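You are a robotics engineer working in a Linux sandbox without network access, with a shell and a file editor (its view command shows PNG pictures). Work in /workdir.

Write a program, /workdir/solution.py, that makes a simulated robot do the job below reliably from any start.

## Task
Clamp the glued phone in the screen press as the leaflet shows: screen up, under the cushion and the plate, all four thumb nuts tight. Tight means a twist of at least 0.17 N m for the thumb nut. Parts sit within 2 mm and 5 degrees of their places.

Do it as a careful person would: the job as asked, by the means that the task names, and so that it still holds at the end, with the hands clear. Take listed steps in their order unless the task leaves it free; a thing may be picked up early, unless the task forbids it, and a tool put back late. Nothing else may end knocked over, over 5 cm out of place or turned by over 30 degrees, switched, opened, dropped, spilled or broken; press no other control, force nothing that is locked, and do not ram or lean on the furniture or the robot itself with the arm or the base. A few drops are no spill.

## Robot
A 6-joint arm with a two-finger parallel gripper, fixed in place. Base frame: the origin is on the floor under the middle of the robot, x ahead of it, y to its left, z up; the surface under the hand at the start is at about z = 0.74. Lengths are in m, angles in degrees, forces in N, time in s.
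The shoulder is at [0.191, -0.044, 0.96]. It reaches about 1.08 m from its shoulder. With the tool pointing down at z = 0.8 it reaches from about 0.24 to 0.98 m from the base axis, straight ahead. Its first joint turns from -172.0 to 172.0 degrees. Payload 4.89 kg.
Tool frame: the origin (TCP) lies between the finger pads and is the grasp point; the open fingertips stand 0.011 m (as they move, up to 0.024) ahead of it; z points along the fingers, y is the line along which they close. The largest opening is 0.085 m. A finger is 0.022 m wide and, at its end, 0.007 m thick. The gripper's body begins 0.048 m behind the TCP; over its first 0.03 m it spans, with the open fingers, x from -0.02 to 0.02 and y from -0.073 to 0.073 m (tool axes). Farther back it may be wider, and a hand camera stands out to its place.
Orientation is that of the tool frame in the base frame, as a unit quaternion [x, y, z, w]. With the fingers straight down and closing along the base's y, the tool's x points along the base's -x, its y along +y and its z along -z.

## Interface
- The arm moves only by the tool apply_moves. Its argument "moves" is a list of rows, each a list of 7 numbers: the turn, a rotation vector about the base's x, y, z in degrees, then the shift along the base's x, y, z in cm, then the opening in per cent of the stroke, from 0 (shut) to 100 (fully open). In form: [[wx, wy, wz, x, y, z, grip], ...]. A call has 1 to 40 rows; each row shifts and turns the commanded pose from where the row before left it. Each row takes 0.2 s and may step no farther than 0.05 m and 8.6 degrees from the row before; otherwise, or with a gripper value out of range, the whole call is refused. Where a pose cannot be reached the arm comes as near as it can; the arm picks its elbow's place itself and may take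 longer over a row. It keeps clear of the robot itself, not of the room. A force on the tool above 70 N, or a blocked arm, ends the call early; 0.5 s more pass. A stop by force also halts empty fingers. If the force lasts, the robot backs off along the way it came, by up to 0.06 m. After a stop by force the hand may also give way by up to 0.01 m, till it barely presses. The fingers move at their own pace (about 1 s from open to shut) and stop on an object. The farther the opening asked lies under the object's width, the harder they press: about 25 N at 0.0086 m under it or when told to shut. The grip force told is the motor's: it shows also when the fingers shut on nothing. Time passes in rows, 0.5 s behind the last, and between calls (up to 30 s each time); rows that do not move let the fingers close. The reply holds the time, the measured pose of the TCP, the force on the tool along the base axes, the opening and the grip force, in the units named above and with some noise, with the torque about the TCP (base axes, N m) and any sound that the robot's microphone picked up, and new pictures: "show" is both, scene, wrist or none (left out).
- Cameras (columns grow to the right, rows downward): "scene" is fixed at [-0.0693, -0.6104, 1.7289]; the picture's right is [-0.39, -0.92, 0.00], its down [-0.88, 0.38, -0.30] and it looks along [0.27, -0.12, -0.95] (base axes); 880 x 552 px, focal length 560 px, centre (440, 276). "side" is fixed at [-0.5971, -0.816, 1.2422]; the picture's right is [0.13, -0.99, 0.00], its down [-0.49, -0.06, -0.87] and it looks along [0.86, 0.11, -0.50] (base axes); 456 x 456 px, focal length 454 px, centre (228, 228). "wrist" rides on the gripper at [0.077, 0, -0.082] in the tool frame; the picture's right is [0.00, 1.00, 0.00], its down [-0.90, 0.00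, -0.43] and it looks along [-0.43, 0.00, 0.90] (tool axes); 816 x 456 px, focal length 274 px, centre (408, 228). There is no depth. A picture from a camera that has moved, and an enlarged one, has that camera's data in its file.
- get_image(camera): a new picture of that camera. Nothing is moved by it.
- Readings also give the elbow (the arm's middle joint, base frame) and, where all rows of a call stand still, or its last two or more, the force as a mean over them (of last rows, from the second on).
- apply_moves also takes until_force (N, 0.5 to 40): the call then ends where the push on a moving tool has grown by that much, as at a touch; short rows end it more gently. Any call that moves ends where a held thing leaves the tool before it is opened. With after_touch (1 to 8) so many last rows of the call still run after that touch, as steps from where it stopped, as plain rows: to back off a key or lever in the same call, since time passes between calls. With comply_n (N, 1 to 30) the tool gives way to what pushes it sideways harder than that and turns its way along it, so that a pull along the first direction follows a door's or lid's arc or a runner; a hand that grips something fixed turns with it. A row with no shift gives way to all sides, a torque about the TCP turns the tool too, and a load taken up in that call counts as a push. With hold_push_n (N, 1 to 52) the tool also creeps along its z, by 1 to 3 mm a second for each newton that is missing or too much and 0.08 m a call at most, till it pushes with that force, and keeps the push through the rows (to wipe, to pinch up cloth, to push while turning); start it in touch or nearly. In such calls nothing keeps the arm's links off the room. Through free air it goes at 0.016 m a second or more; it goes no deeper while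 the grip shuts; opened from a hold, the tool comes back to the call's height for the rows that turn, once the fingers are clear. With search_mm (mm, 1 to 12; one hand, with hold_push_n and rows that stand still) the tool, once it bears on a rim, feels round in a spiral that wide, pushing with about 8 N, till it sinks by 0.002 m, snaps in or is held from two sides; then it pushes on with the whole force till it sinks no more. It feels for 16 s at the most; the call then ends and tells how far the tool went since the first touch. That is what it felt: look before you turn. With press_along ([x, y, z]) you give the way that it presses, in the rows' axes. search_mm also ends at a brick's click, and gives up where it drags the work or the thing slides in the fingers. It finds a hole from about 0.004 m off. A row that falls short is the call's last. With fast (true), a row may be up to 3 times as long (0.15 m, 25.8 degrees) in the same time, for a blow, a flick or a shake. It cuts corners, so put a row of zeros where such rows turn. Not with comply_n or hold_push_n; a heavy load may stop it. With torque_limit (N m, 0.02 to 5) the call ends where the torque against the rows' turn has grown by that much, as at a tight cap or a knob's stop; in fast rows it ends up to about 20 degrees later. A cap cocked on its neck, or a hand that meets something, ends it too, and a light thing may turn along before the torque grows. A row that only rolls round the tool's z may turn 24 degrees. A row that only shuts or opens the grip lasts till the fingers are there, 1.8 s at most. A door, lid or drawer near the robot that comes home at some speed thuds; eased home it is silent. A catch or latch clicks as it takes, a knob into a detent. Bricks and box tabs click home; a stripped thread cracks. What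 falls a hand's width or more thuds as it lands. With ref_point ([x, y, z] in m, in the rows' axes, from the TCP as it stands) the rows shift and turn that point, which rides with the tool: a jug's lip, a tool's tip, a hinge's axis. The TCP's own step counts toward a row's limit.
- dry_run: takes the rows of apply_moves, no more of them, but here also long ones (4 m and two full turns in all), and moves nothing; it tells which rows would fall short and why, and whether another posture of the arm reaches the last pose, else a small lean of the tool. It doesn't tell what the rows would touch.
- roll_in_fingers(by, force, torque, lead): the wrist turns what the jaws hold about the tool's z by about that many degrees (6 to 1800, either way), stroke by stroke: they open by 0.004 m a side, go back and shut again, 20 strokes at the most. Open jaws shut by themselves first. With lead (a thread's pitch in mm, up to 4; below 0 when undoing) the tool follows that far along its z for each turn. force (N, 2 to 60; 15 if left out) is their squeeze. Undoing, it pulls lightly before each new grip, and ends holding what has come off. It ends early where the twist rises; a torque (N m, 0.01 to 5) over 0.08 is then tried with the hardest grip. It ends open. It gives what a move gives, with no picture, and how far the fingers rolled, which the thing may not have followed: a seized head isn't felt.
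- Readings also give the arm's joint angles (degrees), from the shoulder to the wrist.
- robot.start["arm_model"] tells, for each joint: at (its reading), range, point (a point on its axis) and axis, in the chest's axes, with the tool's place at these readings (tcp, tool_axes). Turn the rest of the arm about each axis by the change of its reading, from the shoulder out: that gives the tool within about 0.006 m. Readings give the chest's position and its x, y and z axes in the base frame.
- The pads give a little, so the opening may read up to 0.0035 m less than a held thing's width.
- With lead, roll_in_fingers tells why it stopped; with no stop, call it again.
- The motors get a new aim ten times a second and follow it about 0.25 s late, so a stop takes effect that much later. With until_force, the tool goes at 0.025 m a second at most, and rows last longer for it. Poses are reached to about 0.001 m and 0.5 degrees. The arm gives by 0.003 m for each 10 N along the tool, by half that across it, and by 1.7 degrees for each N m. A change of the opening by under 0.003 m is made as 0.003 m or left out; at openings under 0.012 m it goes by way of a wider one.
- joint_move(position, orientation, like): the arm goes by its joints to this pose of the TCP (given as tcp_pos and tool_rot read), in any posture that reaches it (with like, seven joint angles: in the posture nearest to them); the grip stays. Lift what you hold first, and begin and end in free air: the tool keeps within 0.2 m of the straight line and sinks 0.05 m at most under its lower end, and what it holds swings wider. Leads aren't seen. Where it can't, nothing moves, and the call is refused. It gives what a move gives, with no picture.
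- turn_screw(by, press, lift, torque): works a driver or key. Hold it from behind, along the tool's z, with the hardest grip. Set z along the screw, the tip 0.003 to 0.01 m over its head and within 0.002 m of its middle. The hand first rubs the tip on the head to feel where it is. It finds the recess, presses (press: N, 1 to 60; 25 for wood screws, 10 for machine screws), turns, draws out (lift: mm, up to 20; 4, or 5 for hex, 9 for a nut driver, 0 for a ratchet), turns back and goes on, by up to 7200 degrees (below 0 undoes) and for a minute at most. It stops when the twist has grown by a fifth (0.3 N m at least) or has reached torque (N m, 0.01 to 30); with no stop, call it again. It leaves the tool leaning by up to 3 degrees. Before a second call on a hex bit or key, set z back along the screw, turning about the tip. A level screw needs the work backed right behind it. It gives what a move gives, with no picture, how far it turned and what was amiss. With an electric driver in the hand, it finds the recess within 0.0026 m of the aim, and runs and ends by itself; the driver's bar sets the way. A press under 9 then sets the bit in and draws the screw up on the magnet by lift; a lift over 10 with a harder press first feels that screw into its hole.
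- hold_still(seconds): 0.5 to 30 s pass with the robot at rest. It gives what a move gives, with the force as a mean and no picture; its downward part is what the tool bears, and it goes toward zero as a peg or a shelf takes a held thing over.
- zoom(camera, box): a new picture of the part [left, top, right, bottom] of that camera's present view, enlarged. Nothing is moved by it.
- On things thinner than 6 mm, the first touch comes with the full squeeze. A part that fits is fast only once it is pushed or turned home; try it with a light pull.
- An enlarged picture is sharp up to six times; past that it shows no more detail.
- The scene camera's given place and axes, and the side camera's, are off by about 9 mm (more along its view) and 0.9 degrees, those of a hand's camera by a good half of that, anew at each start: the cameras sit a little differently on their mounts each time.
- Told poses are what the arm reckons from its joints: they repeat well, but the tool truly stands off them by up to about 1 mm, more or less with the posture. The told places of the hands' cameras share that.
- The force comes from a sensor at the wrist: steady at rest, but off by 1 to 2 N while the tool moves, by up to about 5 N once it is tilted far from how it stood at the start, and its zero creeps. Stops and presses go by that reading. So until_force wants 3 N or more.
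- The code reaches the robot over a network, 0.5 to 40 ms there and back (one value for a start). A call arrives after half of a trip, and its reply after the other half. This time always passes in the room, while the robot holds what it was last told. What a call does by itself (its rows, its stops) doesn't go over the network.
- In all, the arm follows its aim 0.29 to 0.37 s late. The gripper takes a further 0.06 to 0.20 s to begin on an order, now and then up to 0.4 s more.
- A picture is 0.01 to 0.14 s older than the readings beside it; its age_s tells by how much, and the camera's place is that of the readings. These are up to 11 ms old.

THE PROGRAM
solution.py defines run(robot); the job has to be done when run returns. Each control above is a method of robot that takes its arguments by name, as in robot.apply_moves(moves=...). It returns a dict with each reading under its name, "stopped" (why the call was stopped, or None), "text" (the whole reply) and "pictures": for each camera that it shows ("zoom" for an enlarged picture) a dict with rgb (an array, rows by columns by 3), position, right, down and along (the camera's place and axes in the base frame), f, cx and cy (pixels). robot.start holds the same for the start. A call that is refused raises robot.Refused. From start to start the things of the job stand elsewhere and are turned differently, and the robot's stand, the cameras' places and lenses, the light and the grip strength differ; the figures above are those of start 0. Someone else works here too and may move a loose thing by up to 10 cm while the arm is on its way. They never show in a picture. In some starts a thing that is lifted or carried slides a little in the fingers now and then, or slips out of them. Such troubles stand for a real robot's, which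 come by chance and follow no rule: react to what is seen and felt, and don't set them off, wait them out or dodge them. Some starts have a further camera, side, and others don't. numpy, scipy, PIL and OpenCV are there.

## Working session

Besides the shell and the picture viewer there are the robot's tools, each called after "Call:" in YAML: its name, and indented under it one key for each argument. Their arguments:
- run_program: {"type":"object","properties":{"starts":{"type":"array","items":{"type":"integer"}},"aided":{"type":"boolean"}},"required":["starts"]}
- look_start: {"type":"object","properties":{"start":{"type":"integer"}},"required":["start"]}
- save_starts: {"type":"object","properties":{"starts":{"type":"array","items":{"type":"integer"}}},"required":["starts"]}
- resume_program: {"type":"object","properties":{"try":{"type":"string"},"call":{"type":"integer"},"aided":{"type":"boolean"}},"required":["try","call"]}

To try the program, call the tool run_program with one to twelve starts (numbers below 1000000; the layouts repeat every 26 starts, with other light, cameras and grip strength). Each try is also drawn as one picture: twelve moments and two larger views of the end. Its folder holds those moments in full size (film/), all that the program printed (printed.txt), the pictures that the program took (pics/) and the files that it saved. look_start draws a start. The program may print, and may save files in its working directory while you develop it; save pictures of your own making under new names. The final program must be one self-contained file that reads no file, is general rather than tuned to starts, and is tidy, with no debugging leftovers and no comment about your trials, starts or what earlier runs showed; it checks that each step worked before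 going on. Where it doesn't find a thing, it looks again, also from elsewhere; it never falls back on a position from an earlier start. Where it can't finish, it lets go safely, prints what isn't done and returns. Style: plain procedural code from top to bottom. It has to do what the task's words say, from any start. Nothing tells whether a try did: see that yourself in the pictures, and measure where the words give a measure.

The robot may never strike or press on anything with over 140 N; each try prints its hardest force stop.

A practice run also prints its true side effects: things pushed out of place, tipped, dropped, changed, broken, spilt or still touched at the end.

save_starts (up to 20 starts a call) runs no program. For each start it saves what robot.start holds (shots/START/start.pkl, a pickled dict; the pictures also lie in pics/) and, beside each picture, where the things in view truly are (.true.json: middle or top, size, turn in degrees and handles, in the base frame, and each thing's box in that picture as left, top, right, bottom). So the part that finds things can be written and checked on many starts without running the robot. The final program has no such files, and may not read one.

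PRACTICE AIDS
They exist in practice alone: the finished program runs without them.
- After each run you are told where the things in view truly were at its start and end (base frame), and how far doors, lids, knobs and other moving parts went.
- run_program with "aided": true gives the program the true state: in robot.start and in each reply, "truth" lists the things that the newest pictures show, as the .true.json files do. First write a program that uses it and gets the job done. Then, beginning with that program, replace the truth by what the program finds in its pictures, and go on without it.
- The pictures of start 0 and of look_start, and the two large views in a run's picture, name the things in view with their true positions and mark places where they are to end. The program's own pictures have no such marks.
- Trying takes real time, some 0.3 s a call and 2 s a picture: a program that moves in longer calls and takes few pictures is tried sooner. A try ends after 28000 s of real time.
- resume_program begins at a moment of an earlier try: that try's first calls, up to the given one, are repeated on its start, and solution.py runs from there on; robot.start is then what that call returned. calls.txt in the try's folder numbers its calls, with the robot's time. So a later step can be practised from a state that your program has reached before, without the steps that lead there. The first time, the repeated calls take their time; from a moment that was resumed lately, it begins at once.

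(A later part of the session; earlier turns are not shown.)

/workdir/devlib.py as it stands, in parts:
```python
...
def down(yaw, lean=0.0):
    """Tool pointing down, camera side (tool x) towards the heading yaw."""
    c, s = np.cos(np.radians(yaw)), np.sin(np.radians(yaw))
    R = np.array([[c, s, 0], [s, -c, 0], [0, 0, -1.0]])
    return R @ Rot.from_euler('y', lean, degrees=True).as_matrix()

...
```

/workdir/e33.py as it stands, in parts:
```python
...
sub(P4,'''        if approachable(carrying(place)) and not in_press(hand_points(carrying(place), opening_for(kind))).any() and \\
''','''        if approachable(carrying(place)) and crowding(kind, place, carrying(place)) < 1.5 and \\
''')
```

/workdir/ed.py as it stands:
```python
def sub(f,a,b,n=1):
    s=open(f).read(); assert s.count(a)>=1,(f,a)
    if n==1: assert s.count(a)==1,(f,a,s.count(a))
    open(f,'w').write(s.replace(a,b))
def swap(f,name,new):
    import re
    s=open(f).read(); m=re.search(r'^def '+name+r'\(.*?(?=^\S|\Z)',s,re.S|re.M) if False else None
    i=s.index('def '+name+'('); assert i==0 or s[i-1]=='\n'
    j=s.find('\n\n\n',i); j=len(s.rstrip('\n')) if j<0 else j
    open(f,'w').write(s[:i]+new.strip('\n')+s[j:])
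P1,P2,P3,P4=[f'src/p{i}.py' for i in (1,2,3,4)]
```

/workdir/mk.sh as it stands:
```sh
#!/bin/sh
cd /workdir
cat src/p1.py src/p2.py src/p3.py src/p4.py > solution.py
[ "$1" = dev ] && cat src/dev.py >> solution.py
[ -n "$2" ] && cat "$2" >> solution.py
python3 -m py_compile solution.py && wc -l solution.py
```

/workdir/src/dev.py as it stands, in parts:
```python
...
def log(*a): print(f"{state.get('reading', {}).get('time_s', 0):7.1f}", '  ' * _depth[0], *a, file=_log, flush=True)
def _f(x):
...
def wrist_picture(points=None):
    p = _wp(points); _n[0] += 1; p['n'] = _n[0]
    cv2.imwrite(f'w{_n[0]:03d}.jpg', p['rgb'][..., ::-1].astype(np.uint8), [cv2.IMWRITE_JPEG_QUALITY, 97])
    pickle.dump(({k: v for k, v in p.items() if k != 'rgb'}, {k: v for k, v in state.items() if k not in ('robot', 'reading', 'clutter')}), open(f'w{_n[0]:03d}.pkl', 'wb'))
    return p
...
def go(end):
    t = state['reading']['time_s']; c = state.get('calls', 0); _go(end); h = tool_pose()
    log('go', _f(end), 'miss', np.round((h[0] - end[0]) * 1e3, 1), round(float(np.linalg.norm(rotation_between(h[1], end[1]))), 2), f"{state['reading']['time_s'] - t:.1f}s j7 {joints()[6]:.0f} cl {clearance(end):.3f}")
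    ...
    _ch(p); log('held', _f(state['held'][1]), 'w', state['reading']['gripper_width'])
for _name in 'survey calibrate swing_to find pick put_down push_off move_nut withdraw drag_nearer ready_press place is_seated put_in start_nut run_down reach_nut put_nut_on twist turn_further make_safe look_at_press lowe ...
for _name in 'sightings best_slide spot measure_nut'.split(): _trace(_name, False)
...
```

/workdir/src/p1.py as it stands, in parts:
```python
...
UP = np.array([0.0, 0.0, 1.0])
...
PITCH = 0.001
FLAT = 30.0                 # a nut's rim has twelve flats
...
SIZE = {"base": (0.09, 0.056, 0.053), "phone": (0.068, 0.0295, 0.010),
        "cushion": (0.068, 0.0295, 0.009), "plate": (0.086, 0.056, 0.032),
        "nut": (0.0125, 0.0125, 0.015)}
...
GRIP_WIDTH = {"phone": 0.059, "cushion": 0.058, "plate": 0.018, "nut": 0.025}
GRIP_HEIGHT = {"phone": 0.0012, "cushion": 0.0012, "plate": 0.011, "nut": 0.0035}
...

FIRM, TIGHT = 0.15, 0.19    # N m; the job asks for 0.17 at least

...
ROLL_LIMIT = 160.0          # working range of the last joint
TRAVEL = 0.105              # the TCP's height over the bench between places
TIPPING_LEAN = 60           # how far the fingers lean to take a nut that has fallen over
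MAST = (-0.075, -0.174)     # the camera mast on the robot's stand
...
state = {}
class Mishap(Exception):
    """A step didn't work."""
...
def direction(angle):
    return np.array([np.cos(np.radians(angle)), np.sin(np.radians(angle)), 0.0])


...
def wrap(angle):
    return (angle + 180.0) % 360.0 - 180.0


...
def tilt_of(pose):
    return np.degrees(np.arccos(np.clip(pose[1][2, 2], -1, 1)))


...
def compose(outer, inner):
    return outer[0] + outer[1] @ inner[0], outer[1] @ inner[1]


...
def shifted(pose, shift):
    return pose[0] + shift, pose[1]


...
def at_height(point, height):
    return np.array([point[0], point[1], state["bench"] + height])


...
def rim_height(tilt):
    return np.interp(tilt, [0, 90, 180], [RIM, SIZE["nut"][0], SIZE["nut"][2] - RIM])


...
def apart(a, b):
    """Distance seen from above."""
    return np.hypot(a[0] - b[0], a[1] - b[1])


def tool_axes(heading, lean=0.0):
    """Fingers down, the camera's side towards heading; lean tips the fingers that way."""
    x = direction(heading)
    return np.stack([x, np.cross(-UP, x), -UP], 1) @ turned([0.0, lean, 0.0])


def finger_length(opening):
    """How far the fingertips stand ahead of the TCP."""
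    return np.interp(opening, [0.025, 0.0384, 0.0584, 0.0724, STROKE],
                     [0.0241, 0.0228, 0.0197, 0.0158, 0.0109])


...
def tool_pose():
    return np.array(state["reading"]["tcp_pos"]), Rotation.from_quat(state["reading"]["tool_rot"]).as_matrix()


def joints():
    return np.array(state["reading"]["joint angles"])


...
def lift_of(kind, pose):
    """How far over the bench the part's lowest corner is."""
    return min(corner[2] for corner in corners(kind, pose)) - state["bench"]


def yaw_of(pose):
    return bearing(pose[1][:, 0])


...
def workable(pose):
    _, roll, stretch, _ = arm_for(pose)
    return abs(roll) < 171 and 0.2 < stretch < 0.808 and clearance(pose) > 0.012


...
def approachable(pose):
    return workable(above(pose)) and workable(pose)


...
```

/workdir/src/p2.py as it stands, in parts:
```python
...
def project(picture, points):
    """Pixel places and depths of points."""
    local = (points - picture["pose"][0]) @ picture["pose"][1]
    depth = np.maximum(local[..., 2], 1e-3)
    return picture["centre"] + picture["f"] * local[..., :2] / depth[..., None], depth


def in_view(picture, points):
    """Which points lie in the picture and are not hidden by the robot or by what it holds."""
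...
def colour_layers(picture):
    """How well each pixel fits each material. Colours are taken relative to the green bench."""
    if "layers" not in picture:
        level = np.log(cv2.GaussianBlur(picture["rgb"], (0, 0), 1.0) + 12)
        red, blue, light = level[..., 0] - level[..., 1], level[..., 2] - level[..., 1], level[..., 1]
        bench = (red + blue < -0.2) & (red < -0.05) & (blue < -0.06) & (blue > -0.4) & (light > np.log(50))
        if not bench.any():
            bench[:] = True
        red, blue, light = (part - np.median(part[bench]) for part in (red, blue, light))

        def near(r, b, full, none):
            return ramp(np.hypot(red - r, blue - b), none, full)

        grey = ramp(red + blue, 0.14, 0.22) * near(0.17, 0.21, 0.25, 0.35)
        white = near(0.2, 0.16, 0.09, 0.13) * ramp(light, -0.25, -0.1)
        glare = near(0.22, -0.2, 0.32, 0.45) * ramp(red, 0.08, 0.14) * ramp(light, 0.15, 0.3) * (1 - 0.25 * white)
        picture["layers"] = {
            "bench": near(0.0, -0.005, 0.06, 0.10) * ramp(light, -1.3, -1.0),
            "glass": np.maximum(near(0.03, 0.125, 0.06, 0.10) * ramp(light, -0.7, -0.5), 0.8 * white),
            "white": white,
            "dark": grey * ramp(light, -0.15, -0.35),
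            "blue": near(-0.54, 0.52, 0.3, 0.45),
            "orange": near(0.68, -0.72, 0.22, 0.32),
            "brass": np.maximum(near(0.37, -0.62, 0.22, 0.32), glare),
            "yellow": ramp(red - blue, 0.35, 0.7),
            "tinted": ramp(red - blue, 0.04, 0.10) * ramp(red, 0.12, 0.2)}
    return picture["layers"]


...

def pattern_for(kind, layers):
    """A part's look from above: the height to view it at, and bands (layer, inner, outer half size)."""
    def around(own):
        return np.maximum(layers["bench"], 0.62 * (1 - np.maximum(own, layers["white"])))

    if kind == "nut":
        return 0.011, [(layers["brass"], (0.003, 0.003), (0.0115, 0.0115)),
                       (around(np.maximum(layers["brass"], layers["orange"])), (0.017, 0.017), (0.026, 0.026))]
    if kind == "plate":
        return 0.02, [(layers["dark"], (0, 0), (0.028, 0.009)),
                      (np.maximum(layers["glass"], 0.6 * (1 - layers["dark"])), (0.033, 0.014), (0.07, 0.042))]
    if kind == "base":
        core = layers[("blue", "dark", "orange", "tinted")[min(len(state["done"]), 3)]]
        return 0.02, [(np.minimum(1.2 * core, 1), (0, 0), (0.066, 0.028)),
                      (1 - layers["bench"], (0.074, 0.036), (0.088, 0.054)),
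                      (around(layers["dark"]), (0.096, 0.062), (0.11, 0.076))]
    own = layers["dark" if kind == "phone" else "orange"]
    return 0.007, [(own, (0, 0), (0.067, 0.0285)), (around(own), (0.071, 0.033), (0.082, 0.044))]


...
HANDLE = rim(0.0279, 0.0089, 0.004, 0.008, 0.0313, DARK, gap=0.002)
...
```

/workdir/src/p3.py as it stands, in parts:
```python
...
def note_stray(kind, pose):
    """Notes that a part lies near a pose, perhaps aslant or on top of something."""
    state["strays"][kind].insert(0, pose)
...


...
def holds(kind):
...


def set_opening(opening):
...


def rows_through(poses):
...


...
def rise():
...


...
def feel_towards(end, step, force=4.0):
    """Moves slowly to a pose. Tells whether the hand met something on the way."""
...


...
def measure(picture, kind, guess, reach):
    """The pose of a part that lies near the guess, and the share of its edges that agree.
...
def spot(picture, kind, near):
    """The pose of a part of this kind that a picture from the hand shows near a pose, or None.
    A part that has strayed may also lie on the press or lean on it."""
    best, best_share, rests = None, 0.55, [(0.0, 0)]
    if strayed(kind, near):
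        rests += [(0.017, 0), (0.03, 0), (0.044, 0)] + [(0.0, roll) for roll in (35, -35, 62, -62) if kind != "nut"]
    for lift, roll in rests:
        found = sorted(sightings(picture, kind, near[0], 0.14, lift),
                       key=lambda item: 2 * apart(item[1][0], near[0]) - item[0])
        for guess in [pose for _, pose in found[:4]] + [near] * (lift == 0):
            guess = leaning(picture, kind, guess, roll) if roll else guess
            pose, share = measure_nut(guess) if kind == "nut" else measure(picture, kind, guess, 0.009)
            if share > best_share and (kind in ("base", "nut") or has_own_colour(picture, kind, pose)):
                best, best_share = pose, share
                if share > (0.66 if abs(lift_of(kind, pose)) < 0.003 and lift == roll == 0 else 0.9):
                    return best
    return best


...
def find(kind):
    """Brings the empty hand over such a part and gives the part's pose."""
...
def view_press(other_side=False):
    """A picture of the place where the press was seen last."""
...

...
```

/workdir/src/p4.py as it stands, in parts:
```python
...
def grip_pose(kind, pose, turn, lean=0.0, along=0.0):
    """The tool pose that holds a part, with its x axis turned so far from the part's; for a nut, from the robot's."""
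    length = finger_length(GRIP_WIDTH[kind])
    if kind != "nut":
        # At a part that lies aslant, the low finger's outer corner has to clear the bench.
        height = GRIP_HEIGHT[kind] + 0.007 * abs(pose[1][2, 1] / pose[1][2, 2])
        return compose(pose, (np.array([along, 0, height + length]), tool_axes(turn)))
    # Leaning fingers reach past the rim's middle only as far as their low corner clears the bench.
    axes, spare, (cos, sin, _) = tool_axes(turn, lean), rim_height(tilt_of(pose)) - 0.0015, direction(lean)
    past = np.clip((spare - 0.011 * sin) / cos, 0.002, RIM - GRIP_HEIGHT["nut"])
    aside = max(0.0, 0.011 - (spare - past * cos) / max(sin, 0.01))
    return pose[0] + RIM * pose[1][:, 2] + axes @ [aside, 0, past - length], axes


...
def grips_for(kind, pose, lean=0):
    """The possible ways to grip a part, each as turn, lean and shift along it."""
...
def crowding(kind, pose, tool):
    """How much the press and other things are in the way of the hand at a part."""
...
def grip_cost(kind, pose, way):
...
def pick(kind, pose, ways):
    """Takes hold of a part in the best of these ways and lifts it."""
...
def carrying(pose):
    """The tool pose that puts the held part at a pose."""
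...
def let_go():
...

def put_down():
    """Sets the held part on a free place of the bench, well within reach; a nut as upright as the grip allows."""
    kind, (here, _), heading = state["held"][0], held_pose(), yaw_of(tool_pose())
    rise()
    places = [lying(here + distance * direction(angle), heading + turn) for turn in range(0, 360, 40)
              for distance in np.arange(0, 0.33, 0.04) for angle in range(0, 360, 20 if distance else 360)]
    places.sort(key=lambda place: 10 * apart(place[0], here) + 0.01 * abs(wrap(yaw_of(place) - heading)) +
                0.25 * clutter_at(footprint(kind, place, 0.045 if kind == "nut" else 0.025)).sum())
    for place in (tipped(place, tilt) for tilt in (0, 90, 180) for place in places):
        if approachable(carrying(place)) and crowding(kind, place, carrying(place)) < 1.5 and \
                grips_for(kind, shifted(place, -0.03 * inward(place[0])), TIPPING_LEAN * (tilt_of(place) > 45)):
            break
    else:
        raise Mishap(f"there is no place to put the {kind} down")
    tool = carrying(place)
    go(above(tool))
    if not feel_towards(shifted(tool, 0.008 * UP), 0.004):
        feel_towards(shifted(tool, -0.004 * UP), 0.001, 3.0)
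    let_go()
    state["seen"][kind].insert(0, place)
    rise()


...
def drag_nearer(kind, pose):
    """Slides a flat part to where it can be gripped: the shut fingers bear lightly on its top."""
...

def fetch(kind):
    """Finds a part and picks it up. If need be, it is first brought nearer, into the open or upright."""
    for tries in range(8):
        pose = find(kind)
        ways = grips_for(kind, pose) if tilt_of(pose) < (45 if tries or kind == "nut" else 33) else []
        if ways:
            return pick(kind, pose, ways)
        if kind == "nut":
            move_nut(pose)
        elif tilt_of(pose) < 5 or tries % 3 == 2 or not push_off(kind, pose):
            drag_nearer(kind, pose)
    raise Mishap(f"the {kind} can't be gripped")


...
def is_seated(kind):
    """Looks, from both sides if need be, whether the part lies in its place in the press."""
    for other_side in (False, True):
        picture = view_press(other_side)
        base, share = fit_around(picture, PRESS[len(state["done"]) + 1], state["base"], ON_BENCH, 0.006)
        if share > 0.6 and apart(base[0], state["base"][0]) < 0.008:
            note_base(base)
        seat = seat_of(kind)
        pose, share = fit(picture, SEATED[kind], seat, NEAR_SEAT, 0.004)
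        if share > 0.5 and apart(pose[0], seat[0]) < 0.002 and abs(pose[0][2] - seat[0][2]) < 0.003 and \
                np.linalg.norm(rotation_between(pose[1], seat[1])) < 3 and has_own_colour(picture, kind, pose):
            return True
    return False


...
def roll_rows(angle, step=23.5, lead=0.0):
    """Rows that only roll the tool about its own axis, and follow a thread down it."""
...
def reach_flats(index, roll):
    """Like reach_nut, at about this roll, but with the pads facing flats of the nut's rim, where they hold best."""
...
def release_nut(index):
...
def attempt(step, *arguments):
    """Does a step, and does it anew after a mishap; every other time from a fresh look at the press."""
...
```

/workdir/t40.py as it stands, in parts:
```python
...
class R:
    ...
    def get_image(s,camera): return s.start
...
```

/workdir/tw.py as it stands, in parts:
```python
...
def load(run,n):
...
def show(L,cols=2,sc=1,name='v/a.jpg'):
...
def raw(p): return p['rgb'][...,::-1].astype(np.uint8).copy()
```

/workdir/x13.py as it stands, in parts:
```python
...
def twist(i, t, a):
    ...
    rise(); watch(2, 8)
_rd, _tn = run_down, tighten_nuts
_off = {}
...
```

```bash
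cd /workdir && ls runs/039_start88/pics | head -60; sed -n 45,120p runs/039_start88/log.txt | cut -c1-220; python3 - <<'E'
exec(open('tw.py').read())
L=[raw(load('039_start88',n)) for n in (8,12,13,14)]
show(L)
E
```

```text
000_scene.json
000_scene.png
000_side.json
000_side.png
000_wrist.json
000_wrist.png
001_scene.json
001_scene.png
006_wrist.json
006_wrist.png
009_zoom.json
009_zoom.png
011_zoom.json
011_zoom.png
015_zoom.json
015_zoom.png
019_zoom.json
019_zoom.png
029_wrist.json
029_wrist.png
033_zoom.json
033_zoom.png
040_wrist.json
040_wrist.png
044_zoom.json
044_zoom.png
047_zoom.json
047_zoom.png
049_zoom.json
049_zoom.png
051_wrist.json
051_wrist.png
052_scene.json
052_scene.png
058_scene.json
058_scene.png
064_scene.json
064_scene.png
067_wrist.json
067_wrist.png
069_wrist.json
069_wrist.png
072_wrist.json
072_wrist.png
074_wrist.json
074_wrist.png
077_wrist.json
077_wrist.png
080_zoom.json
080_zoom.png
083_zoom.json
083_zoom.png
085_wrist.json
085_wrist.png
086_scene.json
086_scene.png
092_scene.json
092_scene.png
098_scene.json
098_scene.png
   48.9      spot pic6 phone (0.5695,-0.0492,0.7400 y140.0 t0.0) -> (0.5387,-0.0567,0.7401 y141.8 t0.0)
   48.9    <- (0.5387,-0.0567,0.7401 y141.8 t0.0)
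   48.9    pick phone (0.5387,-0.0567,0.7401 y141.8 t0.0) [[0 0 0] [0 0 0.012] [0 0 -0.012] [180 0 0] [180 0 0.012] [180 0 -0.012]]
   51.0      go (0.5387,-0.0567,0.8451 y-38.2 t0.0) miss [0.1 0.5 0.2] 0.26 2.1s j7 -165 cl 0.145
   52.5      go (0.5387,-0.0567,0.7817 y-38.2 t0.0) miss [-0.  -0.2  0.3] 0.01 1.5s j7 -165 cl 0.082
   52.5      fit w7 e124 s1e-05 share 0.98 d [-0.3 -0.1 -0. ] [ 0.  -0.  -0.1] (0.5390,-0.0569,0.7401 y141.8 t0.0)
   55.4      send 11 {'until_force': 4.0} (0.5386,-0.0569,0.7607 y-38.2 t0.1) F [-0.6, 0.0, 0.0] w 0.073 
   59.3    place phone
   64.2      go (0.8085,-0.1302,0.8451 y175.5 t0.0) miss [ 0.4 -0.9 -0. ] 0.19 4.9s j7 -15 cl 0.145
   64.2      fit w8 e124 s0.002 share 0.97 d [-1.   0.3 -6.1] [0.2 0.1 0.1] (0.8092,-0.1316,0.8180 y175.4 t0.4)
   64.2      held (-0.0007,-0.0003,0.0268 y-0.1 t0.2) w 0.0585
   64.2      fit w8 e250 s1e-05 share 0.91 d [ 0.3 -0.1 -0. ] [ 0.  0. -0.] (0.8173,-0.0104,0.7401 y175.5 t0.0)
   64.2      lower_onto (0.8176,-0.0105,0.7569 y175.5 t0.0) 0.033
   66.1        !! lower_onto Mishap('the phone slipped out of the fingers')
   66.1      !! place Mishap('the phone slipped out of the fingers')
   66.1    !! put_in Mishap('the phone slipped out of the fingers')
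   66.1  make_safe
   67.5  look_at_press
   68.8    go (0.8176,-0.0105,0.8451 y175.5 t0.0) miss [ 0.3 -0.2 -0.3] 0.28 1.3s j7 -6 cl 0.145
   68.8    fit w9 e250 s1e-05 share 0.85 d [0.1 0.3 0. ] [ 0.  0. -0.] (0.8175,-0.0109,0.7401 y175.5 t0.0)
   68.8  put_in phone
   68.8    is_seated phone
   70.2      go (0.8175,-0.0109,0.8451 y175.5 t0.0) miss [0.4 0.2 0.6] 0.48 1.4s j7 -6 cl 0.145
   70.2      fit w10 e190 s1e-05 share 0.83 d [-0.1 -0.   0. ] [-0. -0.  0.] (0.8176,-0.0108,0.7401 y175.6 t0.0)
   70.2      fit w10 e124 s0.003 share 0.27 d [ 0.7 -1.5  3.9] [ 0.9 -2.7 -0.7] (0.8170,-0.0093,0.7608 y174.8 t2.9)
   71.6      go (0.8176,-0.0108,0.8451 y175.6 t0.0) miss [-0.5  0.8 -0.3] 0.45 1.4s j7 -7 cl 0.145
   71.6      fit w11 e190 s1e-05 share 0.84 d [ 0.1 -0.2  0. ] [-0. -0. -0.] (0.8175,-0.0107,0.7401 y175.5 t0.0)
   71.6      fit w11 e124 s0.003 share 0.28 d [ 2.  -1.4  4.6] [ 0.1 -2.3 -0.8] (0.8157,-0.0091,0.7615 y174.7 t2.3)
   71.6    <- False
   71.6    ready_press
   71.6    find phone
   73.0      go (0.8168,-0.0102,0.8451 y175.4 t0.0) miss [-0.5 -0.8  0.2] 0.34 1.4s j7 -6 cl 0.145
   73.0        sightings pic12 phone [0.8168, -0.0102, 0.7401] 0.14 0 -> []
   73.0        fit w12 e124 s1e-05 share 0.07 d [-1.4  4.3  0. ] [ 0.  -0.   0.2] (0.8178,-0.0146,0.7401 y175.6 t0.0)
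   73.0        fit w12 e124 s1e-05 share 0.11 d [-5.3  3.6  0. ] [ 0.  -0.   1.8] (0.8083,-0.0131,0.7401 y177.3 t0.0)
   73.0        fit w12 e124 s1e-05 share 0.05 d [ 1.  -4.8  0. ] [-0.   0.  -0.9] (0.8296,-0.0065,0.7401 y174.5 t0.0)
   73.0        fit w12 e124 s1e-05 share 0.12 d [-1.3 -1.   0. ] [-0.  -0.   0.8] (0.8171,-0.0227,0.7401 y176.2 t0.0)
   73.0        fit w12 e124 s1e-05 share 0.12 d [-1.5  8.4  0. ] [ 0.   0.  -0.9] (0.8187,-0.0053,0.7401 y174.6 t0.0)
   73.0        fit w12 e124 s1e-05 share 0.07 d [-2.1 -1.1 -0. ] [-0.  -0.  -3.4] (0.8087,-0.0181,0.7401 y172.0 t0.0)
   73.0        fit w12 e124 s1e-05 share 0.07 d [-5.9  3.5  0. ] [-0.   0.  -0.2] (0.8327,-0.0054,0.7401 y175.2 t0.0)
   73.0        fit w12 e124 s1e-05 share 0.07 d [-1.4 -0.2 -0. ] [ 0.  -0.  -3.1] (0.8269,-0.0204,0.7401 y172.3 t0.0)
   73.0        fit w12 e124 s1e-05 share 0.13 d [-1.1  3.4 -0. ] [-0.  -0.   0.4] (0.8088,-0.0034,0.7401 y175.8 t0.0)
   73.0        fit w12 e124 s0.02 share 0.21 d [ 1.  -0.5 20.1] [-1.8 -4.5 -0.7] (0.8158,-0.0096,0.7602 y174.8 t4.9)
   73.0        fit w12 e124 s0.02 share 0.19 d [ 2.4  3.9 19.4] [-1.7 -5.1  0.8] (0.8159,-0.0090,0.7595 y175.4 t5.4)
   73.0        sightings pic12 phone [0.8168, -0.0102, 0.7401] 0.14 0.017 -> []
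   73.0        sightings pic12 phone [0.8168, -0.0102, 0.7401] 0.14 0.03 -> []
   73.0        sightings pic12 phone [0.8168, -0.0102, 0.7401] 0.14 0.044 -> []
   73.0        sightings pic12 phone [0.8168, -0.0102, 0.7401] 0.14 0 -> []
   73.0        fit w12 e124 s1e-05 share 0.12 d [1.4 1.2 0. ] [-0.  -0.   0.3] (0.8077,-0.0138,0.7577 y175.7 t35.0)
   73.0        fit w12 e124 s1e-05 share 0.07 d [ 3.2 -2.7  0. ] [-0.  -0.   7.6] (0.7927,-0.0094,0.7555 y-178.4 t35.0)
   73.0        fit w12 e124 s1e-05 share 0.10 d [ 7.1  1.4 -0. ] [0.  0.  0.1] (0.8154,-0.0146,0.7578 y175.5 t35.0)
   73.0        fit w12 e124 s1e-05 share 0.12 d [-7.6 -0.9  0. ] [ 0.   0.  -3.2] (0.8157,-0.0263,0.7565 y172.8 t35.0)
   73.0        fit w12 e124 s1e-05 share 0.13 d [ 1.9  6.5 -0. ] [ 0.  -0.  -0.7] (0.8080,-0.0047,0.7607 y174.9 t35.0)
   73.0        fit w12 e124 s1e-05 share 0.19 d [ 4.3 -0.2  0. ] [ 0.  -0.   1.2] (0.7946,-0.0213,0.7569 y176.4 t35.0)
   73.0        fit w12 e124 s1e-05 share 0.12 d [ 0.2 -2.   0. ] [0.  0.  2.3] (0.8194,-0.0026,0.7559 y177.3 t35.0)
   73.0        fit w12 e124 s1e-05 share 0.11 d [ 1.7 -3.7  0. ] [ 0.   0.  -3.5] (0.8165,-0.0201,0.7549 y172.5 t35.0)
   73.0        fit w12 e124 s1e-05 share 0.19 d [ 7.7 -1.3  0. ] [-0.  -0.   2.8] (0.7928,-0.0011,0.7563 y177.7 t35.0)
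   73.0        fit w12 e124 s0.02 share 0.13 d [ 3.9 12.2 20.5] [  6.1 -13.6   7.6] (0.8054,-0.0109,0.7809 y172.9 t43.7)
   73.0        fit w12 e124 s0.02 share 0.20 d [ 3.2  9.2 12.7] [25.8 -9.1  0.7] (0.7916,-0.0213,0.7726 y170.2 t61.5)
   73.0        sightings pic12 phone [0.8168, -0.0102, 0.7401] 0.14 0 -> []
   73.0        fit w12 e124 s1e-05 share 0.14 d [ 2.1 -3.4  0. ] [-0.  0. -0.] (0.8079,-0.0032,0.7590 y175.4 t35.0)
   73.0        fit w12 e124 s1e-05 share 0.11 d [ 2.4 -5.2  0. ] [-0.   0.   2.6] (0.7942,-0.0006,0.7600 y177.6 t35.0)
   73.0        fit w12 e124 s1e-05 share 0.15 d [ 7.  -3.5 -0. ] [ 0.  -0.  -0.1] (0.8165,-0.0038,0.7590 y175.3 t35.0)
   73.0        fit w12 e124 s1e-05 share 0.08 d [-0.2 -2.7 -0. ] [-0.   0.  -6.1] (0.8091,-0.0174,0.7586 y170.4 t35.0)
   73.0        fit w12 e124 s1e-05 share 0.23 d [ 0.6 -8.3 -0. ] [ 0.  -0.   0.1] (0.8108,0.0142,0.7618 y175.5 t35.0)
   73.0        fit w12 e124 s1e-05 share 0.10 d [ 6.1 -5.3 -0. ] [-0.   0.   3.5] (0.7937,-0.0100,0.7601 y178.3 t35.0)
   73.0        fit w12 e124 s1e-05 share 0.16 d [2.4 6.8 0. ] [-0.   0.  -0.1] (0.8171,-0.0027,0.7532 y175.4 t35.0)
   73.0        fit w12 e124 s1e-05 share 0.12 d [0.2 3.2 0. ] [-0.   0.  -5.5] (0.8181,-0.0190,0.7552 y170.9 t35.0)
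   73.0        fit w12 e124 s1e-05 share 0.15 d [ 7.5 -3.6 -0. ] [ 0.  -0.  -1.7] (0.7937,0.0077,0.7591 y174.0 t35.0)
   73.0        fit w12 e124 s0.02 share 0.15 d [  1.7 -12.   16.8] [ -4.5 -12.   -5.9] (0.8080,-0.0058,0.7777 y178.0 t41.6)
   73.0        fit w12 e124 s0.02 share 0.40 d [ 17.5 -20.1  70.9] [ 15.  -37.9  -6.2] (0.7914,-0.0086,0.8314 y-170.9 t42.3)
   73.0        sightings pic12 phone [0.8168, -0.0102, 0.7401] 0.14 0 -> []
   73.0        fit w12 e124 s1e-05 share 0.09 d [-1.3 11.4 -0. ] [-0.  -0.  -0.8] (0.8066,-0.0200,0.7762 y175.0 t62.0)
   73.0        fit w12 e124 s1e-05 share 0.12 d [-1.2  9.8 -0. ] [-0.  -0.   0.6] (0.7932,-0.0182,0.7748 y175.7 t62.0)
   73.0        fit w12 e124 s1e-05 share 0.11 d [ 5.6 10.1 -0. ] [ 0.  -0.   0.1] (0.8133,-0.0199,0.7751 y175.4 t62.0)
   73.0        fit w12 e124 s1e-05 share 0.12 d [-0.3 -0.2 -0. ] [-0. -0.  2.] (0.8050,-0.0279,0.7660 y176.4 t62.0)
```

View /workdir/v/a.jpg

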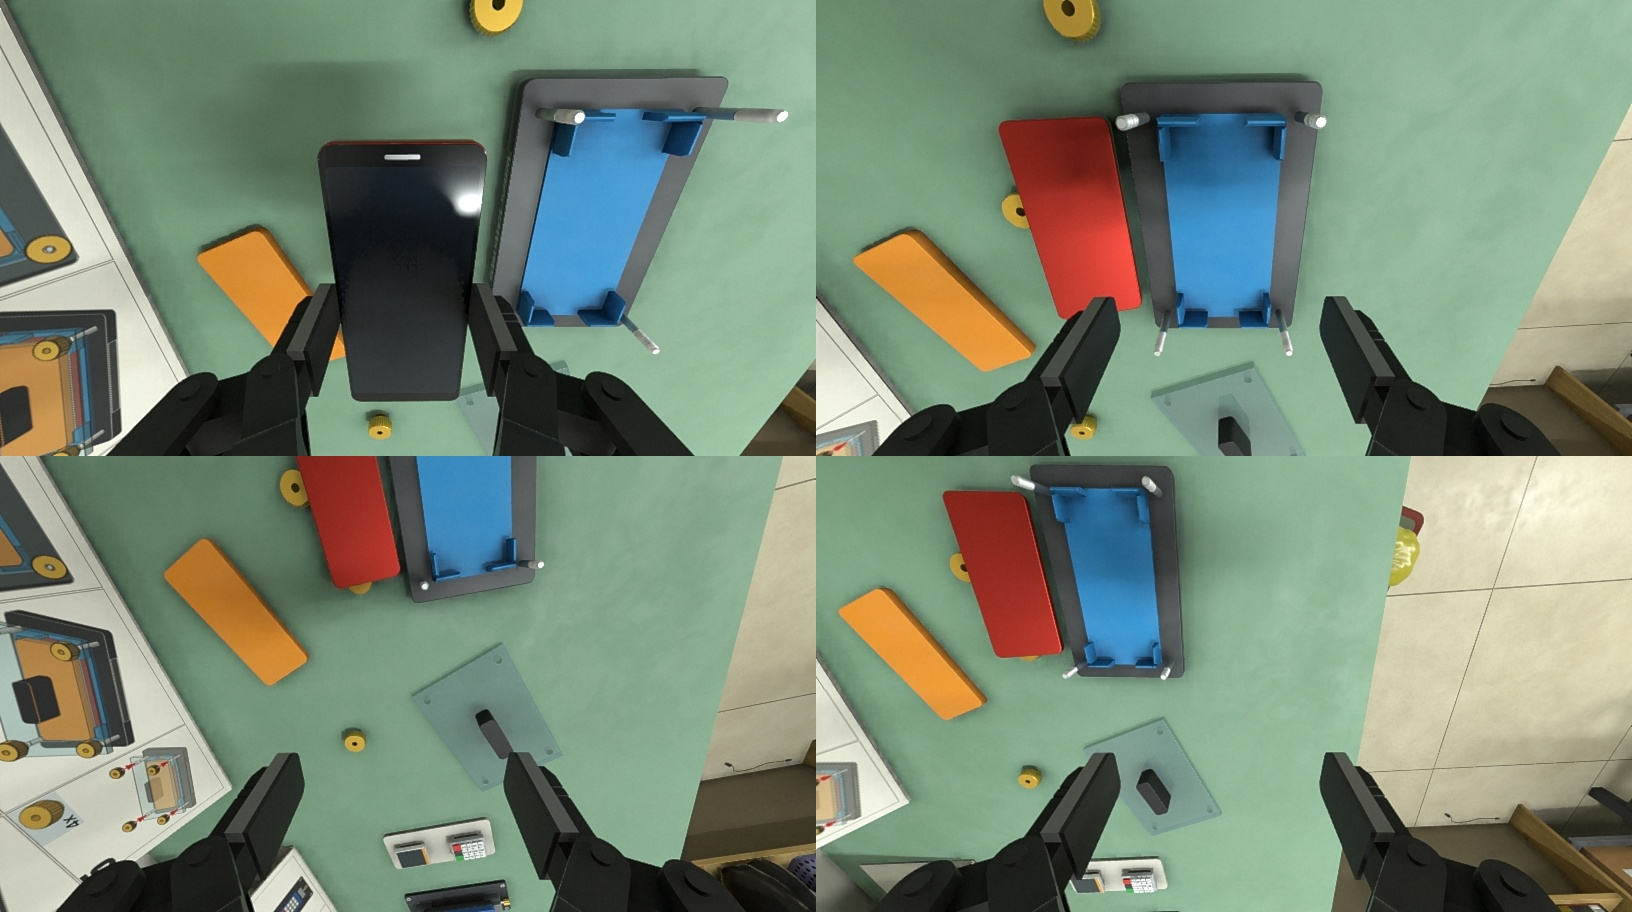

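```bash
cd /workdir && cp -r src src_bak_0320 && sed -n 135,165p src/p2.py; cat ed.py; cat stress2.py; python3 - <<'E'
exec(open('tw.py').read())
for n,(c,r) in ((12,(265,200)),(12,(250,150)),(12,(290,280)),(13,(350,60)),(14,(190,110)),(12,(110,290))):
    p=load('039_start88',n)
    level = np.log(cv2.GaussianBlur(p["rgb"], (0, 0), 1.0) + 12)
    red, blue, light = level[..., 0] - level[..., 1], level[..., 2] - level[..., 1], level[..., 1]
    bench = (red + blue < -0.2) & (red < -0.05) & (blue < -0.06) & (blue > -0.4) & (light > np.log(50))
    red, blue, light = (part - np.median(part[bench]) for part in (red, blue, light))
    print(p['rgb'][r,c], red[r,c],blue[r,c],light[r,c])
E
grep -l -i "red" runs/02*/printed.txt | head; cat runs/039_start88/printed.txt | tail -20
```

```text
                      (around(layers["dark"]), (0.096, 0.062), (0.11, 0.076))]
    own = layers["dark" if kind == "phone" else "orange"]
    return 0.007, [(own, (0, 0), (0.067, 0.0285)), (around(own), (0.071, 0.033), (0.082, 0.044))]


def sightings(picture, kind, middle, half, lift=0.0):
    """Places near middle where the picture shows such a part so far over the bench, as (score, pose)."""
    cell = 0.002 if half < 0.3 else 0.003
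    height, bands = pattern_for(kind, colour_layers(picture))
    points, seen, mapped = top_view(picture, middle, half + SIZE[kind][0], cell, height + lift)
    views = [mapped(layer) for layer, _, _ in bands]
    reach = int(np.hypot(*bands[-1][2]) / cell) + 1
    x, y = np.meshgrid(*[np.arange(-reach, reach + 1) * cell] * 2)
    best, best_yaw = np.zeros(seen.shape, np.float32), np.zeros(seen.shape)
    for yaw in [0] if kind == "nut" else range(0, 180, 5):
        c, s, _ = direction(yaw)
        u, v = (np.hypot(x, y),) * 2 if kind == "nut" else (np.abs(c * x + s * y), np.abs(c * y - s * x))
        score = 1.0
        for view, (_, inner, outer) in zip(views, bands):
            band = (u < outer[0]) & (v < outer[1]) & ((u >= inner[0]) | (v >= inner[1]))
            kernel = (band / band.sum()).astype(np.float32)
            mean, share = (cv2.filter2D(image, -1, kernel, borderType=cv2.BORDER_CONSTANT)
                           for image in (view, seen.astype(np.float32)))
            score = score * mean / np.maximum(share, 0.75)
        best_yaw[score > best] = yaw
        best = np.maximum(best, score)
    found = []
    while best.max() > 0.42 and len(found) < 12:
        peak = np.unravel_index(best.argmax(), best.shape)
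        if on_open_bench(points[peak]):
            found.append((best[peak], lying(points[peak], best_yaw[peak], lift)))
def sub(f,a,b,n=1):
    s=open(f).read(); assert s.count(a)>=1,(f,a)
    if n==1: assert s.count(a)==1,(f,a,s.count(a))
    open(f,'w').write(s.replace(a,b))
def swap(f,name,new):
    import re
    s=open(f).read(); m=re.search(r'^def '+name+r'\(.*?(?=^\S|\Z)',s,re.S|re.M) if False else None
    i=s.index('def '+name+'('); assert i==0 or s[i-1]=='\n'
    j=s.find('\n\n\n',i); j=len(s.rstrip('\n')) if j<0 else j
    open(f,'w').write(s[:i]+new.strip('\n')+s[j:])
P1,P2,P3,P4=[f'src/p{i}.py' for i in (1,2,3,4)]

# ---- forced drops at the press's edge
_lo = lower_onto; _drops = {}
def lower_onto(seat, entry):
    kind = state["held"][0]; _drops[kind] = _drops.get(kind, 0) + 1
    if _drops[kind] <= (1 if kind == "phone" else 2):
        rng = np.random.default_rng(int(abs(state["base"][0][0]) * 1e5) + _drops[kind] + len(kind))
        tool = above(carrying(seat))
        for _ in range(50):
            across = rng.choice([-1, 1]) * (rng.uniform(0.06, 0.09) if kind == "phone" else rng.uniform(0.025, 0.11 if kind == "plate" else 0.09))
            off = state["base"][1] @ [rng.uniform(-0.02, 0.02), across, 0]
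            t = (at_height(state["base"][0] + off, TRAVEL), turned(UP * rng.uniform(-10, 10)) @ tool[1])
            if workable(t): break
        go(t); log('DROP', kind, np.round(off @ state["base"][1], 3))
        state["held"] = None; set_opening(GRIP_WIDTH[kind] + 0.012); send(STILL * 2)
        note_stray(kind, lying(tool_pose()[0], yaw_of(tool_pose())))
        raise Mishap(f"forced drop of the {kind}")
    return _lo(seat, entry)
class Done(BaseException): pass
def put_nut_on(index): raise Done
_find0 = find
def find(kind):
    if state["reading"]["time_s"] > 900: print("too long"); raise Done
    return _find0(kind)
_run2 = run
def run(robot):
    try: _run2(robot)
    except Done: print("plate in", state['reading']['time_s'])
[170.  50.  39.] 1.2875118 -0.02324152 -1.0627279
[109.  29.  21.] 1.2981226 -0.06294584 -1.4865148
[225.  71.  59.] 1.2596698 -0.0048110485 -0.7824316
[152.  43.  35.] 1.2910566 -0.016256332 -1.0988746
[147.  42.  32.] 1.2972279 -0.042717934 -1.214879
[220. 142.  52.] 0.62129164 -0.71421695 -0.1624341
runs/027_start36/printed.txt
Mishap: the phone slipped out of the fingers.
Mishap: the phone can't be found.
Mishap: the phone can't be found.
Mishap: the phone can't be found.
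Mishap: the phone can't be found.
Mishap: the phone can't be found.
Mishap: the phone can't be found.
Mishap: the phone can't be found.
Mishap: the phone can't be found.
Mishap: the phone can't be found.
Giving up: it failed ten times.
Not done: phone, cushion, plate, nuts put on, nuts tightened.
sim 476s real 627s pics 80
```

```bash
cd /workdir && python3 - <<'E'
exec(open('ed.py').read())
# ---- vision
sub(P2,'''            "orange": near(0.68, -0.72, 0.22, 0.32),
''','''            "red": near(1.29, -0.03, 0.35, 0.55),
            "orange": near(0.68, -0.72, 0.22, 0.32),
''')
sub(P2,'''    own = layers["dark" if kind == "phone" else "orange"]
''','''    own = layers["dark" if kind == "phone" else "orange"]
    if may_be_face_down(kind):
        own = np.maximum(own, layers["red"])
''')
sub(P2,'''def pattern_for(kind, layers):''','''def may_be_face_down(kind):
    return kind == "phone" and len(state["strays"][kind]) > 0


def pattern_for(kind, layers):''')
swap(P2,'has_own_colour','''
def top_pixels(picture, kind, pose):
    """Rows and columns of pixels that show a part's top at this pose; of the plate, its handle's."""
    halves = np.abs(HANDLE[:, :2]).max(0) if kind == "plate" else SIZE[kind][:2]
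    x, y = np.meshgrid(*[np.linspace(-0.85, 0.85, 20) * half for half in halves])
    points = pose[0] + np.stack([x, y, np.full_like(x, SIZE[kind][2])], -1) @ pose[1].T
    return project(picture, points[in_view(picture, points)])[0].astype(int).T[::-1]


def has_own_colour(picture, kind, pose):
    """Whether the picture shows a part's top at this pose: a plain orange cushion, a blank screen or a dark handle."""
    rows, columns = top_pixels(picture, kind, pose)
    blue, bench, yellow = (colour_layers(picture)[name][rows, columns].sum() for name in ("blue", "bench", "yellow"))
    return yellow > 0.8 * len(rows) if kind == "cushion" else blue + bench + yellow < 0.08 * len(rows)


def is_face_down(picture, kind, pose):
    """Whether the picture shows the phone's red back at this pose."""
    rows, columns = top_pixels(picture, kind, pose)
    return may_be_face_down(kind) and colour_layers(picture)["red"][rows, columns].sum() > 0.6 * len(rows)
''')
sub(P3,'''            if share > best_share and (kind in ("base", "nut") or has_own_colour(picture, kind, pose)):
''','''            if share > best_share and (kind in ("base", "nut") or has_own_colour(picture, kind, pose) or
                                       is_face_down(picture, kind, pose)):
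''')
# ---- handling
sub(P1,'TIPPING_LEAN = 60           # how far the fingers lean to take a nut that has fallen over','TIPPING_LEAN = 60           # how far the fingers lean to take a part that has fallen over')
sub(P4,'''    length = finger_length(GRIP_WIDTH[kind])
    if kind != "nut":
        # At a part that lies aslant, the low finger's outer corner has to clear the bench.
        height = GRIP_HEIGHT[kind] + 0.007 * abs(pose[1][2, 1] / pose[1][2, 2])
        return compose(pose, (np.array([along, 0, height + length]), tool_axes(turn)))
    # Leaning fingers reach past the rim's middle only as far as their low corner clears the bench.
    axes, spare, (cos, sin, _) = tool_axes(turn, lean), rim_height(tilt_of(pose)) - 0.0015, direction(lean)
''','''    axes, length, (cos, sin, _) = tool_axes(turn, lean), finger_length(GRIP_WIDTH[kind]), direction(lean)
    if kind != "nut":
        # Where the fingers lean or the part lies aslant, the lowest corner of a finger has to clear the bench.
        height = GRIP_HEIGHT[kind] + 0.011 * sin + 0.007 * abs(pose[1][2, 1] / pose[1][2, 2])
        return compose(pose, (np.array([along, 0, height + length * cos]), axes))
    # Leaning fingers reach past the rim's middle only as far as their low corner clears the bench.
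    spare = rim_height(tilt_of(pose)) - 0.0015
''')
sub(P4,'''    if kind != "nut":
        ways = [(turn, 0.0, along) for turn in (0, 180) for along in (0.0, 0.012, -0.012)[:1 if kind == "plate" else 3]]
''','''    if kind != "nut":
        shifts = [-0.043] if lean else [0.0] if kind == "plate" else [0.0, 0.012, -0.012]
        ways = [(turn, lean, sign * along) for turn, sign in ((0, 1), (180, -1)) for along in shifts]
''')
sub(P4,'''def put_down():
    """Sets the held part on a free place of the bench, well within reach; a nut as upright as the grip allows."""
''','''def put_down(suitable=lambda place: True):
    """Sets the held part on a free place of the bench, well within reach; a nut as upright as the grip allows."""
''')
sub(P4,'''        if approachable(carrying(place)) and crowding(kind, place, carrying(place)) < 1.5 and \\
''','''        if approachable(carrying(place)) and crowding(kind, place, carrying(place)) < 1.5 and suitable(place) and \\
''')
sub(P4,'''def fetch(kind):
    """Finds a part and picks it up. If need be, it is first brought nearer, into the open or upright."""
    for tries in range(8):
        pose = find(kind)
        ways = grips_for(kind, pose) if tilt_of(pose) < (45 if tries or kind == "nut" else 33) else []
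        if ways:
            return pick(kind, pose, ways)
        if kind == "nut":
''','''def laying_over(pose, turn):
    """Tool poses that lay the phone down at a pose from just past upright, with its low end trailing on the bench."""
    heading = yaw_of(pose) + turn
    return [(at_height(pose[0] + (0.095 * share - 0.055) * direction(heading), 0.1 - 0.077 * share ** 2),
             tool_axes(heading, 40 * share ** 2 - 50)) for share in np.linspace(0, 1, 25)]


def ways_to_turn(pose):
    """The grips with which the phone can be turned over where it lies."""
    return [way for way in grips_for("phone", pose, TIPPING_LEAN)
            if crowding("phone", pose, grip_pose("phone", pose, *way)) < 1.5 and
            all(workable(shifted(tool, lift * UP)) for tool in laying_over(pose, way[0])[::12] for lift in (0, 0.05))]


def turn_over(pose, plain_ways):
    """Turns a phone that lies face down, or else moves it to where there is room for that. It is taken near
    one end with the fingers leaning far forward, swung past upright, and pivots between the pads as it is laid down."""
    ways = ways_to_turn(pose) if lift_of("phone", pose) < 0.003 and tilt_of(pose) < 3 else []
    if not ways:
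        pick("phone", pose, plain_ways)
        return put_down(lambda place: all(ways_to_turn(shifted(place, 0.015 * direction(angle)))
                                          for angle in (0, 120, 240)))
    way = min(ways, key=lambda option: grip_cost("phone", pose, option))
    pick("phone", pose, [way])
    path = laying_over(pose, way[0])
    go(shifted(path[0], 0.05 * UP))
    feel_towards(path[0], 0.002, 3.0)
    send(rows_through(path[1:]))
    let_go()
    state["seen"]["phone"].insert(0, pose)


def fetch(kind):
    """Finds a part and picks it up. If need be, it is first brought nearer, into the open or upright."""
    for tries in range(8):
        pose = find(kind)
        ways = grips_for(kind, pose) if tilt_of(pose) < (45 if tries or kind == "nut" else 33) else []
        if ways and may_be_face_down(kind) and is_face_down(wrist_picture(), kind, pose):
            turn_over(pose, ways)
        elif ways:
            return pick(kind, pose, ways)
        elif kind == "nut":
''')
# ---- tightening
sub(P1,'FIRM, TIGHT = 0.15, 0.19    # N m; the job asks for 0.17 at least','FIRM, TIGHT = 0.15, 0.17    # twists on a nut, in N m')
swap(P4,'twist','''
def grip_nut(index, angle):
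    """Grips the nut on this stud with room to turn it by the angle. Gives the torque that was read before."""
    reach_flats(index, np.clip(joints()[6], FLAT / 2 - ROLL_LIMIT, ROLL_LIMIT - FLAT / 2 - angle))
    unloaded = state["reading"]["torque"][2]
    set_opening(0.0)
    if not holds("nut"):
        raise Mishap("the nut isn't between the fingers")
    return unloaded


def turn_firm(index, angle):
    """Turns a nut by the angle at most. Tells whether it became firm."""
    unloaded = grip_nut(index, angle)
    growth = FIRM - np.clip(state["reading"]["torque"][2] - unloaded, -0.06, 0.06)
    stopped = send(roll_rows(angle, 6.1, PITCH), torque_limit=float(growth))
    release_nut(index)
    return "torque" in (stopped or "")
''')
swap(P4,'tighten_nuts','''
def twist_held(index):
    """Tries a nut in small steps, and gives the most twist that is read at rest after one, so that no jolt counts."""
    unloaded, twists = grip_nut(index, FLAT), []
    for _ in range(10):
        send(roll_rows(FLAT / 10, lead=PITCH))
        twists.append(state["reading"]["torque"][2] - unloaded)
    release_nut(index)
    return max(twists)


def firm_up():
    """Goes round crosswise, a little at a time, as a nut that gets ahead of the others tilts the plate."""
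    angle = FLAT
    for _ in range(14):
        firm = [attempt(turn_firm, index, angle) for index in range(4)]
        if all(firm):
            break
        angle = min(angle + FLAT * any(firm), 9 * FLAT)


def tighten_nuts():
    """Makes all four nuts firm, turns each one flat further and tries whether it holds the twist."""
    for _ in range(4):
        firm_up()
        for index in range(4):
            attempt(turn_further, index)
        if min([attempt(twist_held, index) for index in range(4)]) >= TIGHT:
            return
    raise Mishap("the twist on a nut stays too low")
''')
sub('src/dev.py','put_nut_on twist turn_further','put_nut_on turn_firm twist_held turn_over turn_further')
E
cat > xlib4.py <<'E'

_last = [None] * 4
def ty(fresh=False):
    t = (state['robot'].get_image(camera='wrist') if fresh else state['reading']).get('truth')
    if t is None: return ''
    items = t if isinstance(t, list) else t.get('things', t)
    for it in items:
        if 'nut' in it['name']:
            for k in range(4):
                if state['studs'][k] is not None and apart(it['centre'], state['studs'][k]) < .02:
                    v = -it['yaw']
                    _last[k] = v if _last[k] is None else _last[k] + wrap(v - _last[k])
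    return '[' + ' '.join('   .' if v is None else f'{v:5.0f}' for v in _last) + ']'
def watch(n, dt):
    for k in range(n):
        state['reading'] = state['robot'].hold_still(seconds=dt); log('watch     ', ty())
_twist, _tf, _th, _gn = turn_firm, turn_further, twist_held, grip_nut
_info = ['']; _send2 = send; _ser = []; _zero = [0]
def grip_nut(i, a):
    _zero[0] = _gn(i, a); _ser.clear(); return _zero[0]
def turn_firm(i, a):
    r = _twist(i, a); log(f'TW {i} {a:.0f} {"HIT" if r else "-  "} {ty()} {_info[0]}'); return r
def turn_further(i):
    _tf(i); log(f'TF {i}        {ty()}')
def twist_held(i):
    r = _th(i); log(f'TH {i} {r:.2f}   {ty()} grip {_info[1]}', ' '.join(f'{100*(v-_zero[0]):.0f}' for v in _ser[:10])); return r
_info.append(0)
def send(rows, **o):
    j = joints()[6]; g = state['reading']['gripper_force']; r = _send2(rows, **o); _ser.append(state['reading']['torque'][2])
    if 'torque_limit' in o: _info[0] = f"lim {o['torque_limit']:.2f} rolled {joints()[6]-j:.0f} grip {g} T {state['reading']['torque'][2]}"; _info[1] = g
    return r
_rd, _tn = run_down, tighten_nuts
_off = {}
def run_down(i):
    state["heights"][i] += _off.pop(i, 0.0); _rd(i)
def tighten_nuts():
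    view_press(); ty(True)
    try: _tn()
    finally:
        rise(); watch(2, 8); log('AUDIT')
        for i in range(4): twist_held(i)
        rise(); watch(1, 8)
E
cat > x14.py <<'E'

# ---- flips the phone first, then lets the program deal with it
class Done(BaseException): pass
_pi = put_in; _flipped = []
def put_in(kind):
    if kind != "phone": raise Done
    for _ in range(4):
        if _flipped: break
        pose = find("phone"); ways = grips_for("phone", pose)
        if not ways: drag_nearer("phone", pose); continue
        note_stray("phone", pose)
        if is_face_down(wrist_picture(), "phone", pose): _flipped.append(1); log('FLIPPED'); break
        turn_over(pose, ways)
    _pi(kind)
_lay = laying_over; _send3 = send
def send(rows, **o):
    if len(rows) == 24 and state["held"] and not o:
        for k in range(0, 24, 4):
            r = _send3(rows[k:k + 4]); wrist_picture(); state["robot"].get_image(camera="scene"); log('LAY', _f(tool_pose()), state['reading']['contact_force'], state['reading']['gripper_width'], r)
        return r
    return _send3(rows, **o)
_run2 = run
def run(robot):
    try: _run2(robot)
    except Done: print("phone in", state['reading']['time_s'], 'flipped', _flipped)
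E
./mk.sh dev x14.py && python3 - <<'E'
exec(open('tw.py').read())
import time
for n in (12,13,14,20):
    p=load('039_start88',n); state['clutter']=np.zeros((281,281),np.float32); state['seen']={k:[] for k in SIZE}
    near=state['strays']['phone'][0]
    t=time.time(); r=spot(p,'phone',near); print(n,near[0],time.time()-t)
    if r: print(r[0],yaw_of(r),tilt_of(r),lift_of('phone',r),is_face_down(p,'phone',r), measure(p,'phone',r,.003)[1])
E
```

```text
1760 solution.py
12 [ 0.8168  -0.0102   0.74012] 0.9810702800750732
[ 0.80629901 -0.10576983  0.75051589] 178.53428940662516 12.83075402441202 -0.0018237883985171566 True 0.9939576486092935
13 [ 0.8168  -0.0102   0.74012] 0.7303147315979004
[ 0.80742038 -0.10467465  0.75526934] 179.87668677364567 18.435949222760804 -0.006440349326416128 True 1.0
14 [ 0.8168  -0.0102   0.74012] 0.8934621810913086
[ 0.80658928 -0.10591952  0.75004526] 178.39660133725368 11.229344481141355 -0.0010532724434495488 True 0.9943019479194254
20 [ 0.8168  -0.0102   0.74012] 0.8646354675292969
[ 0.80656034 -0.10556699  0.7506142 ] 178.58231735866084 12.815922764003354 -0.001786137418923861 True 0.9939576486092935
```

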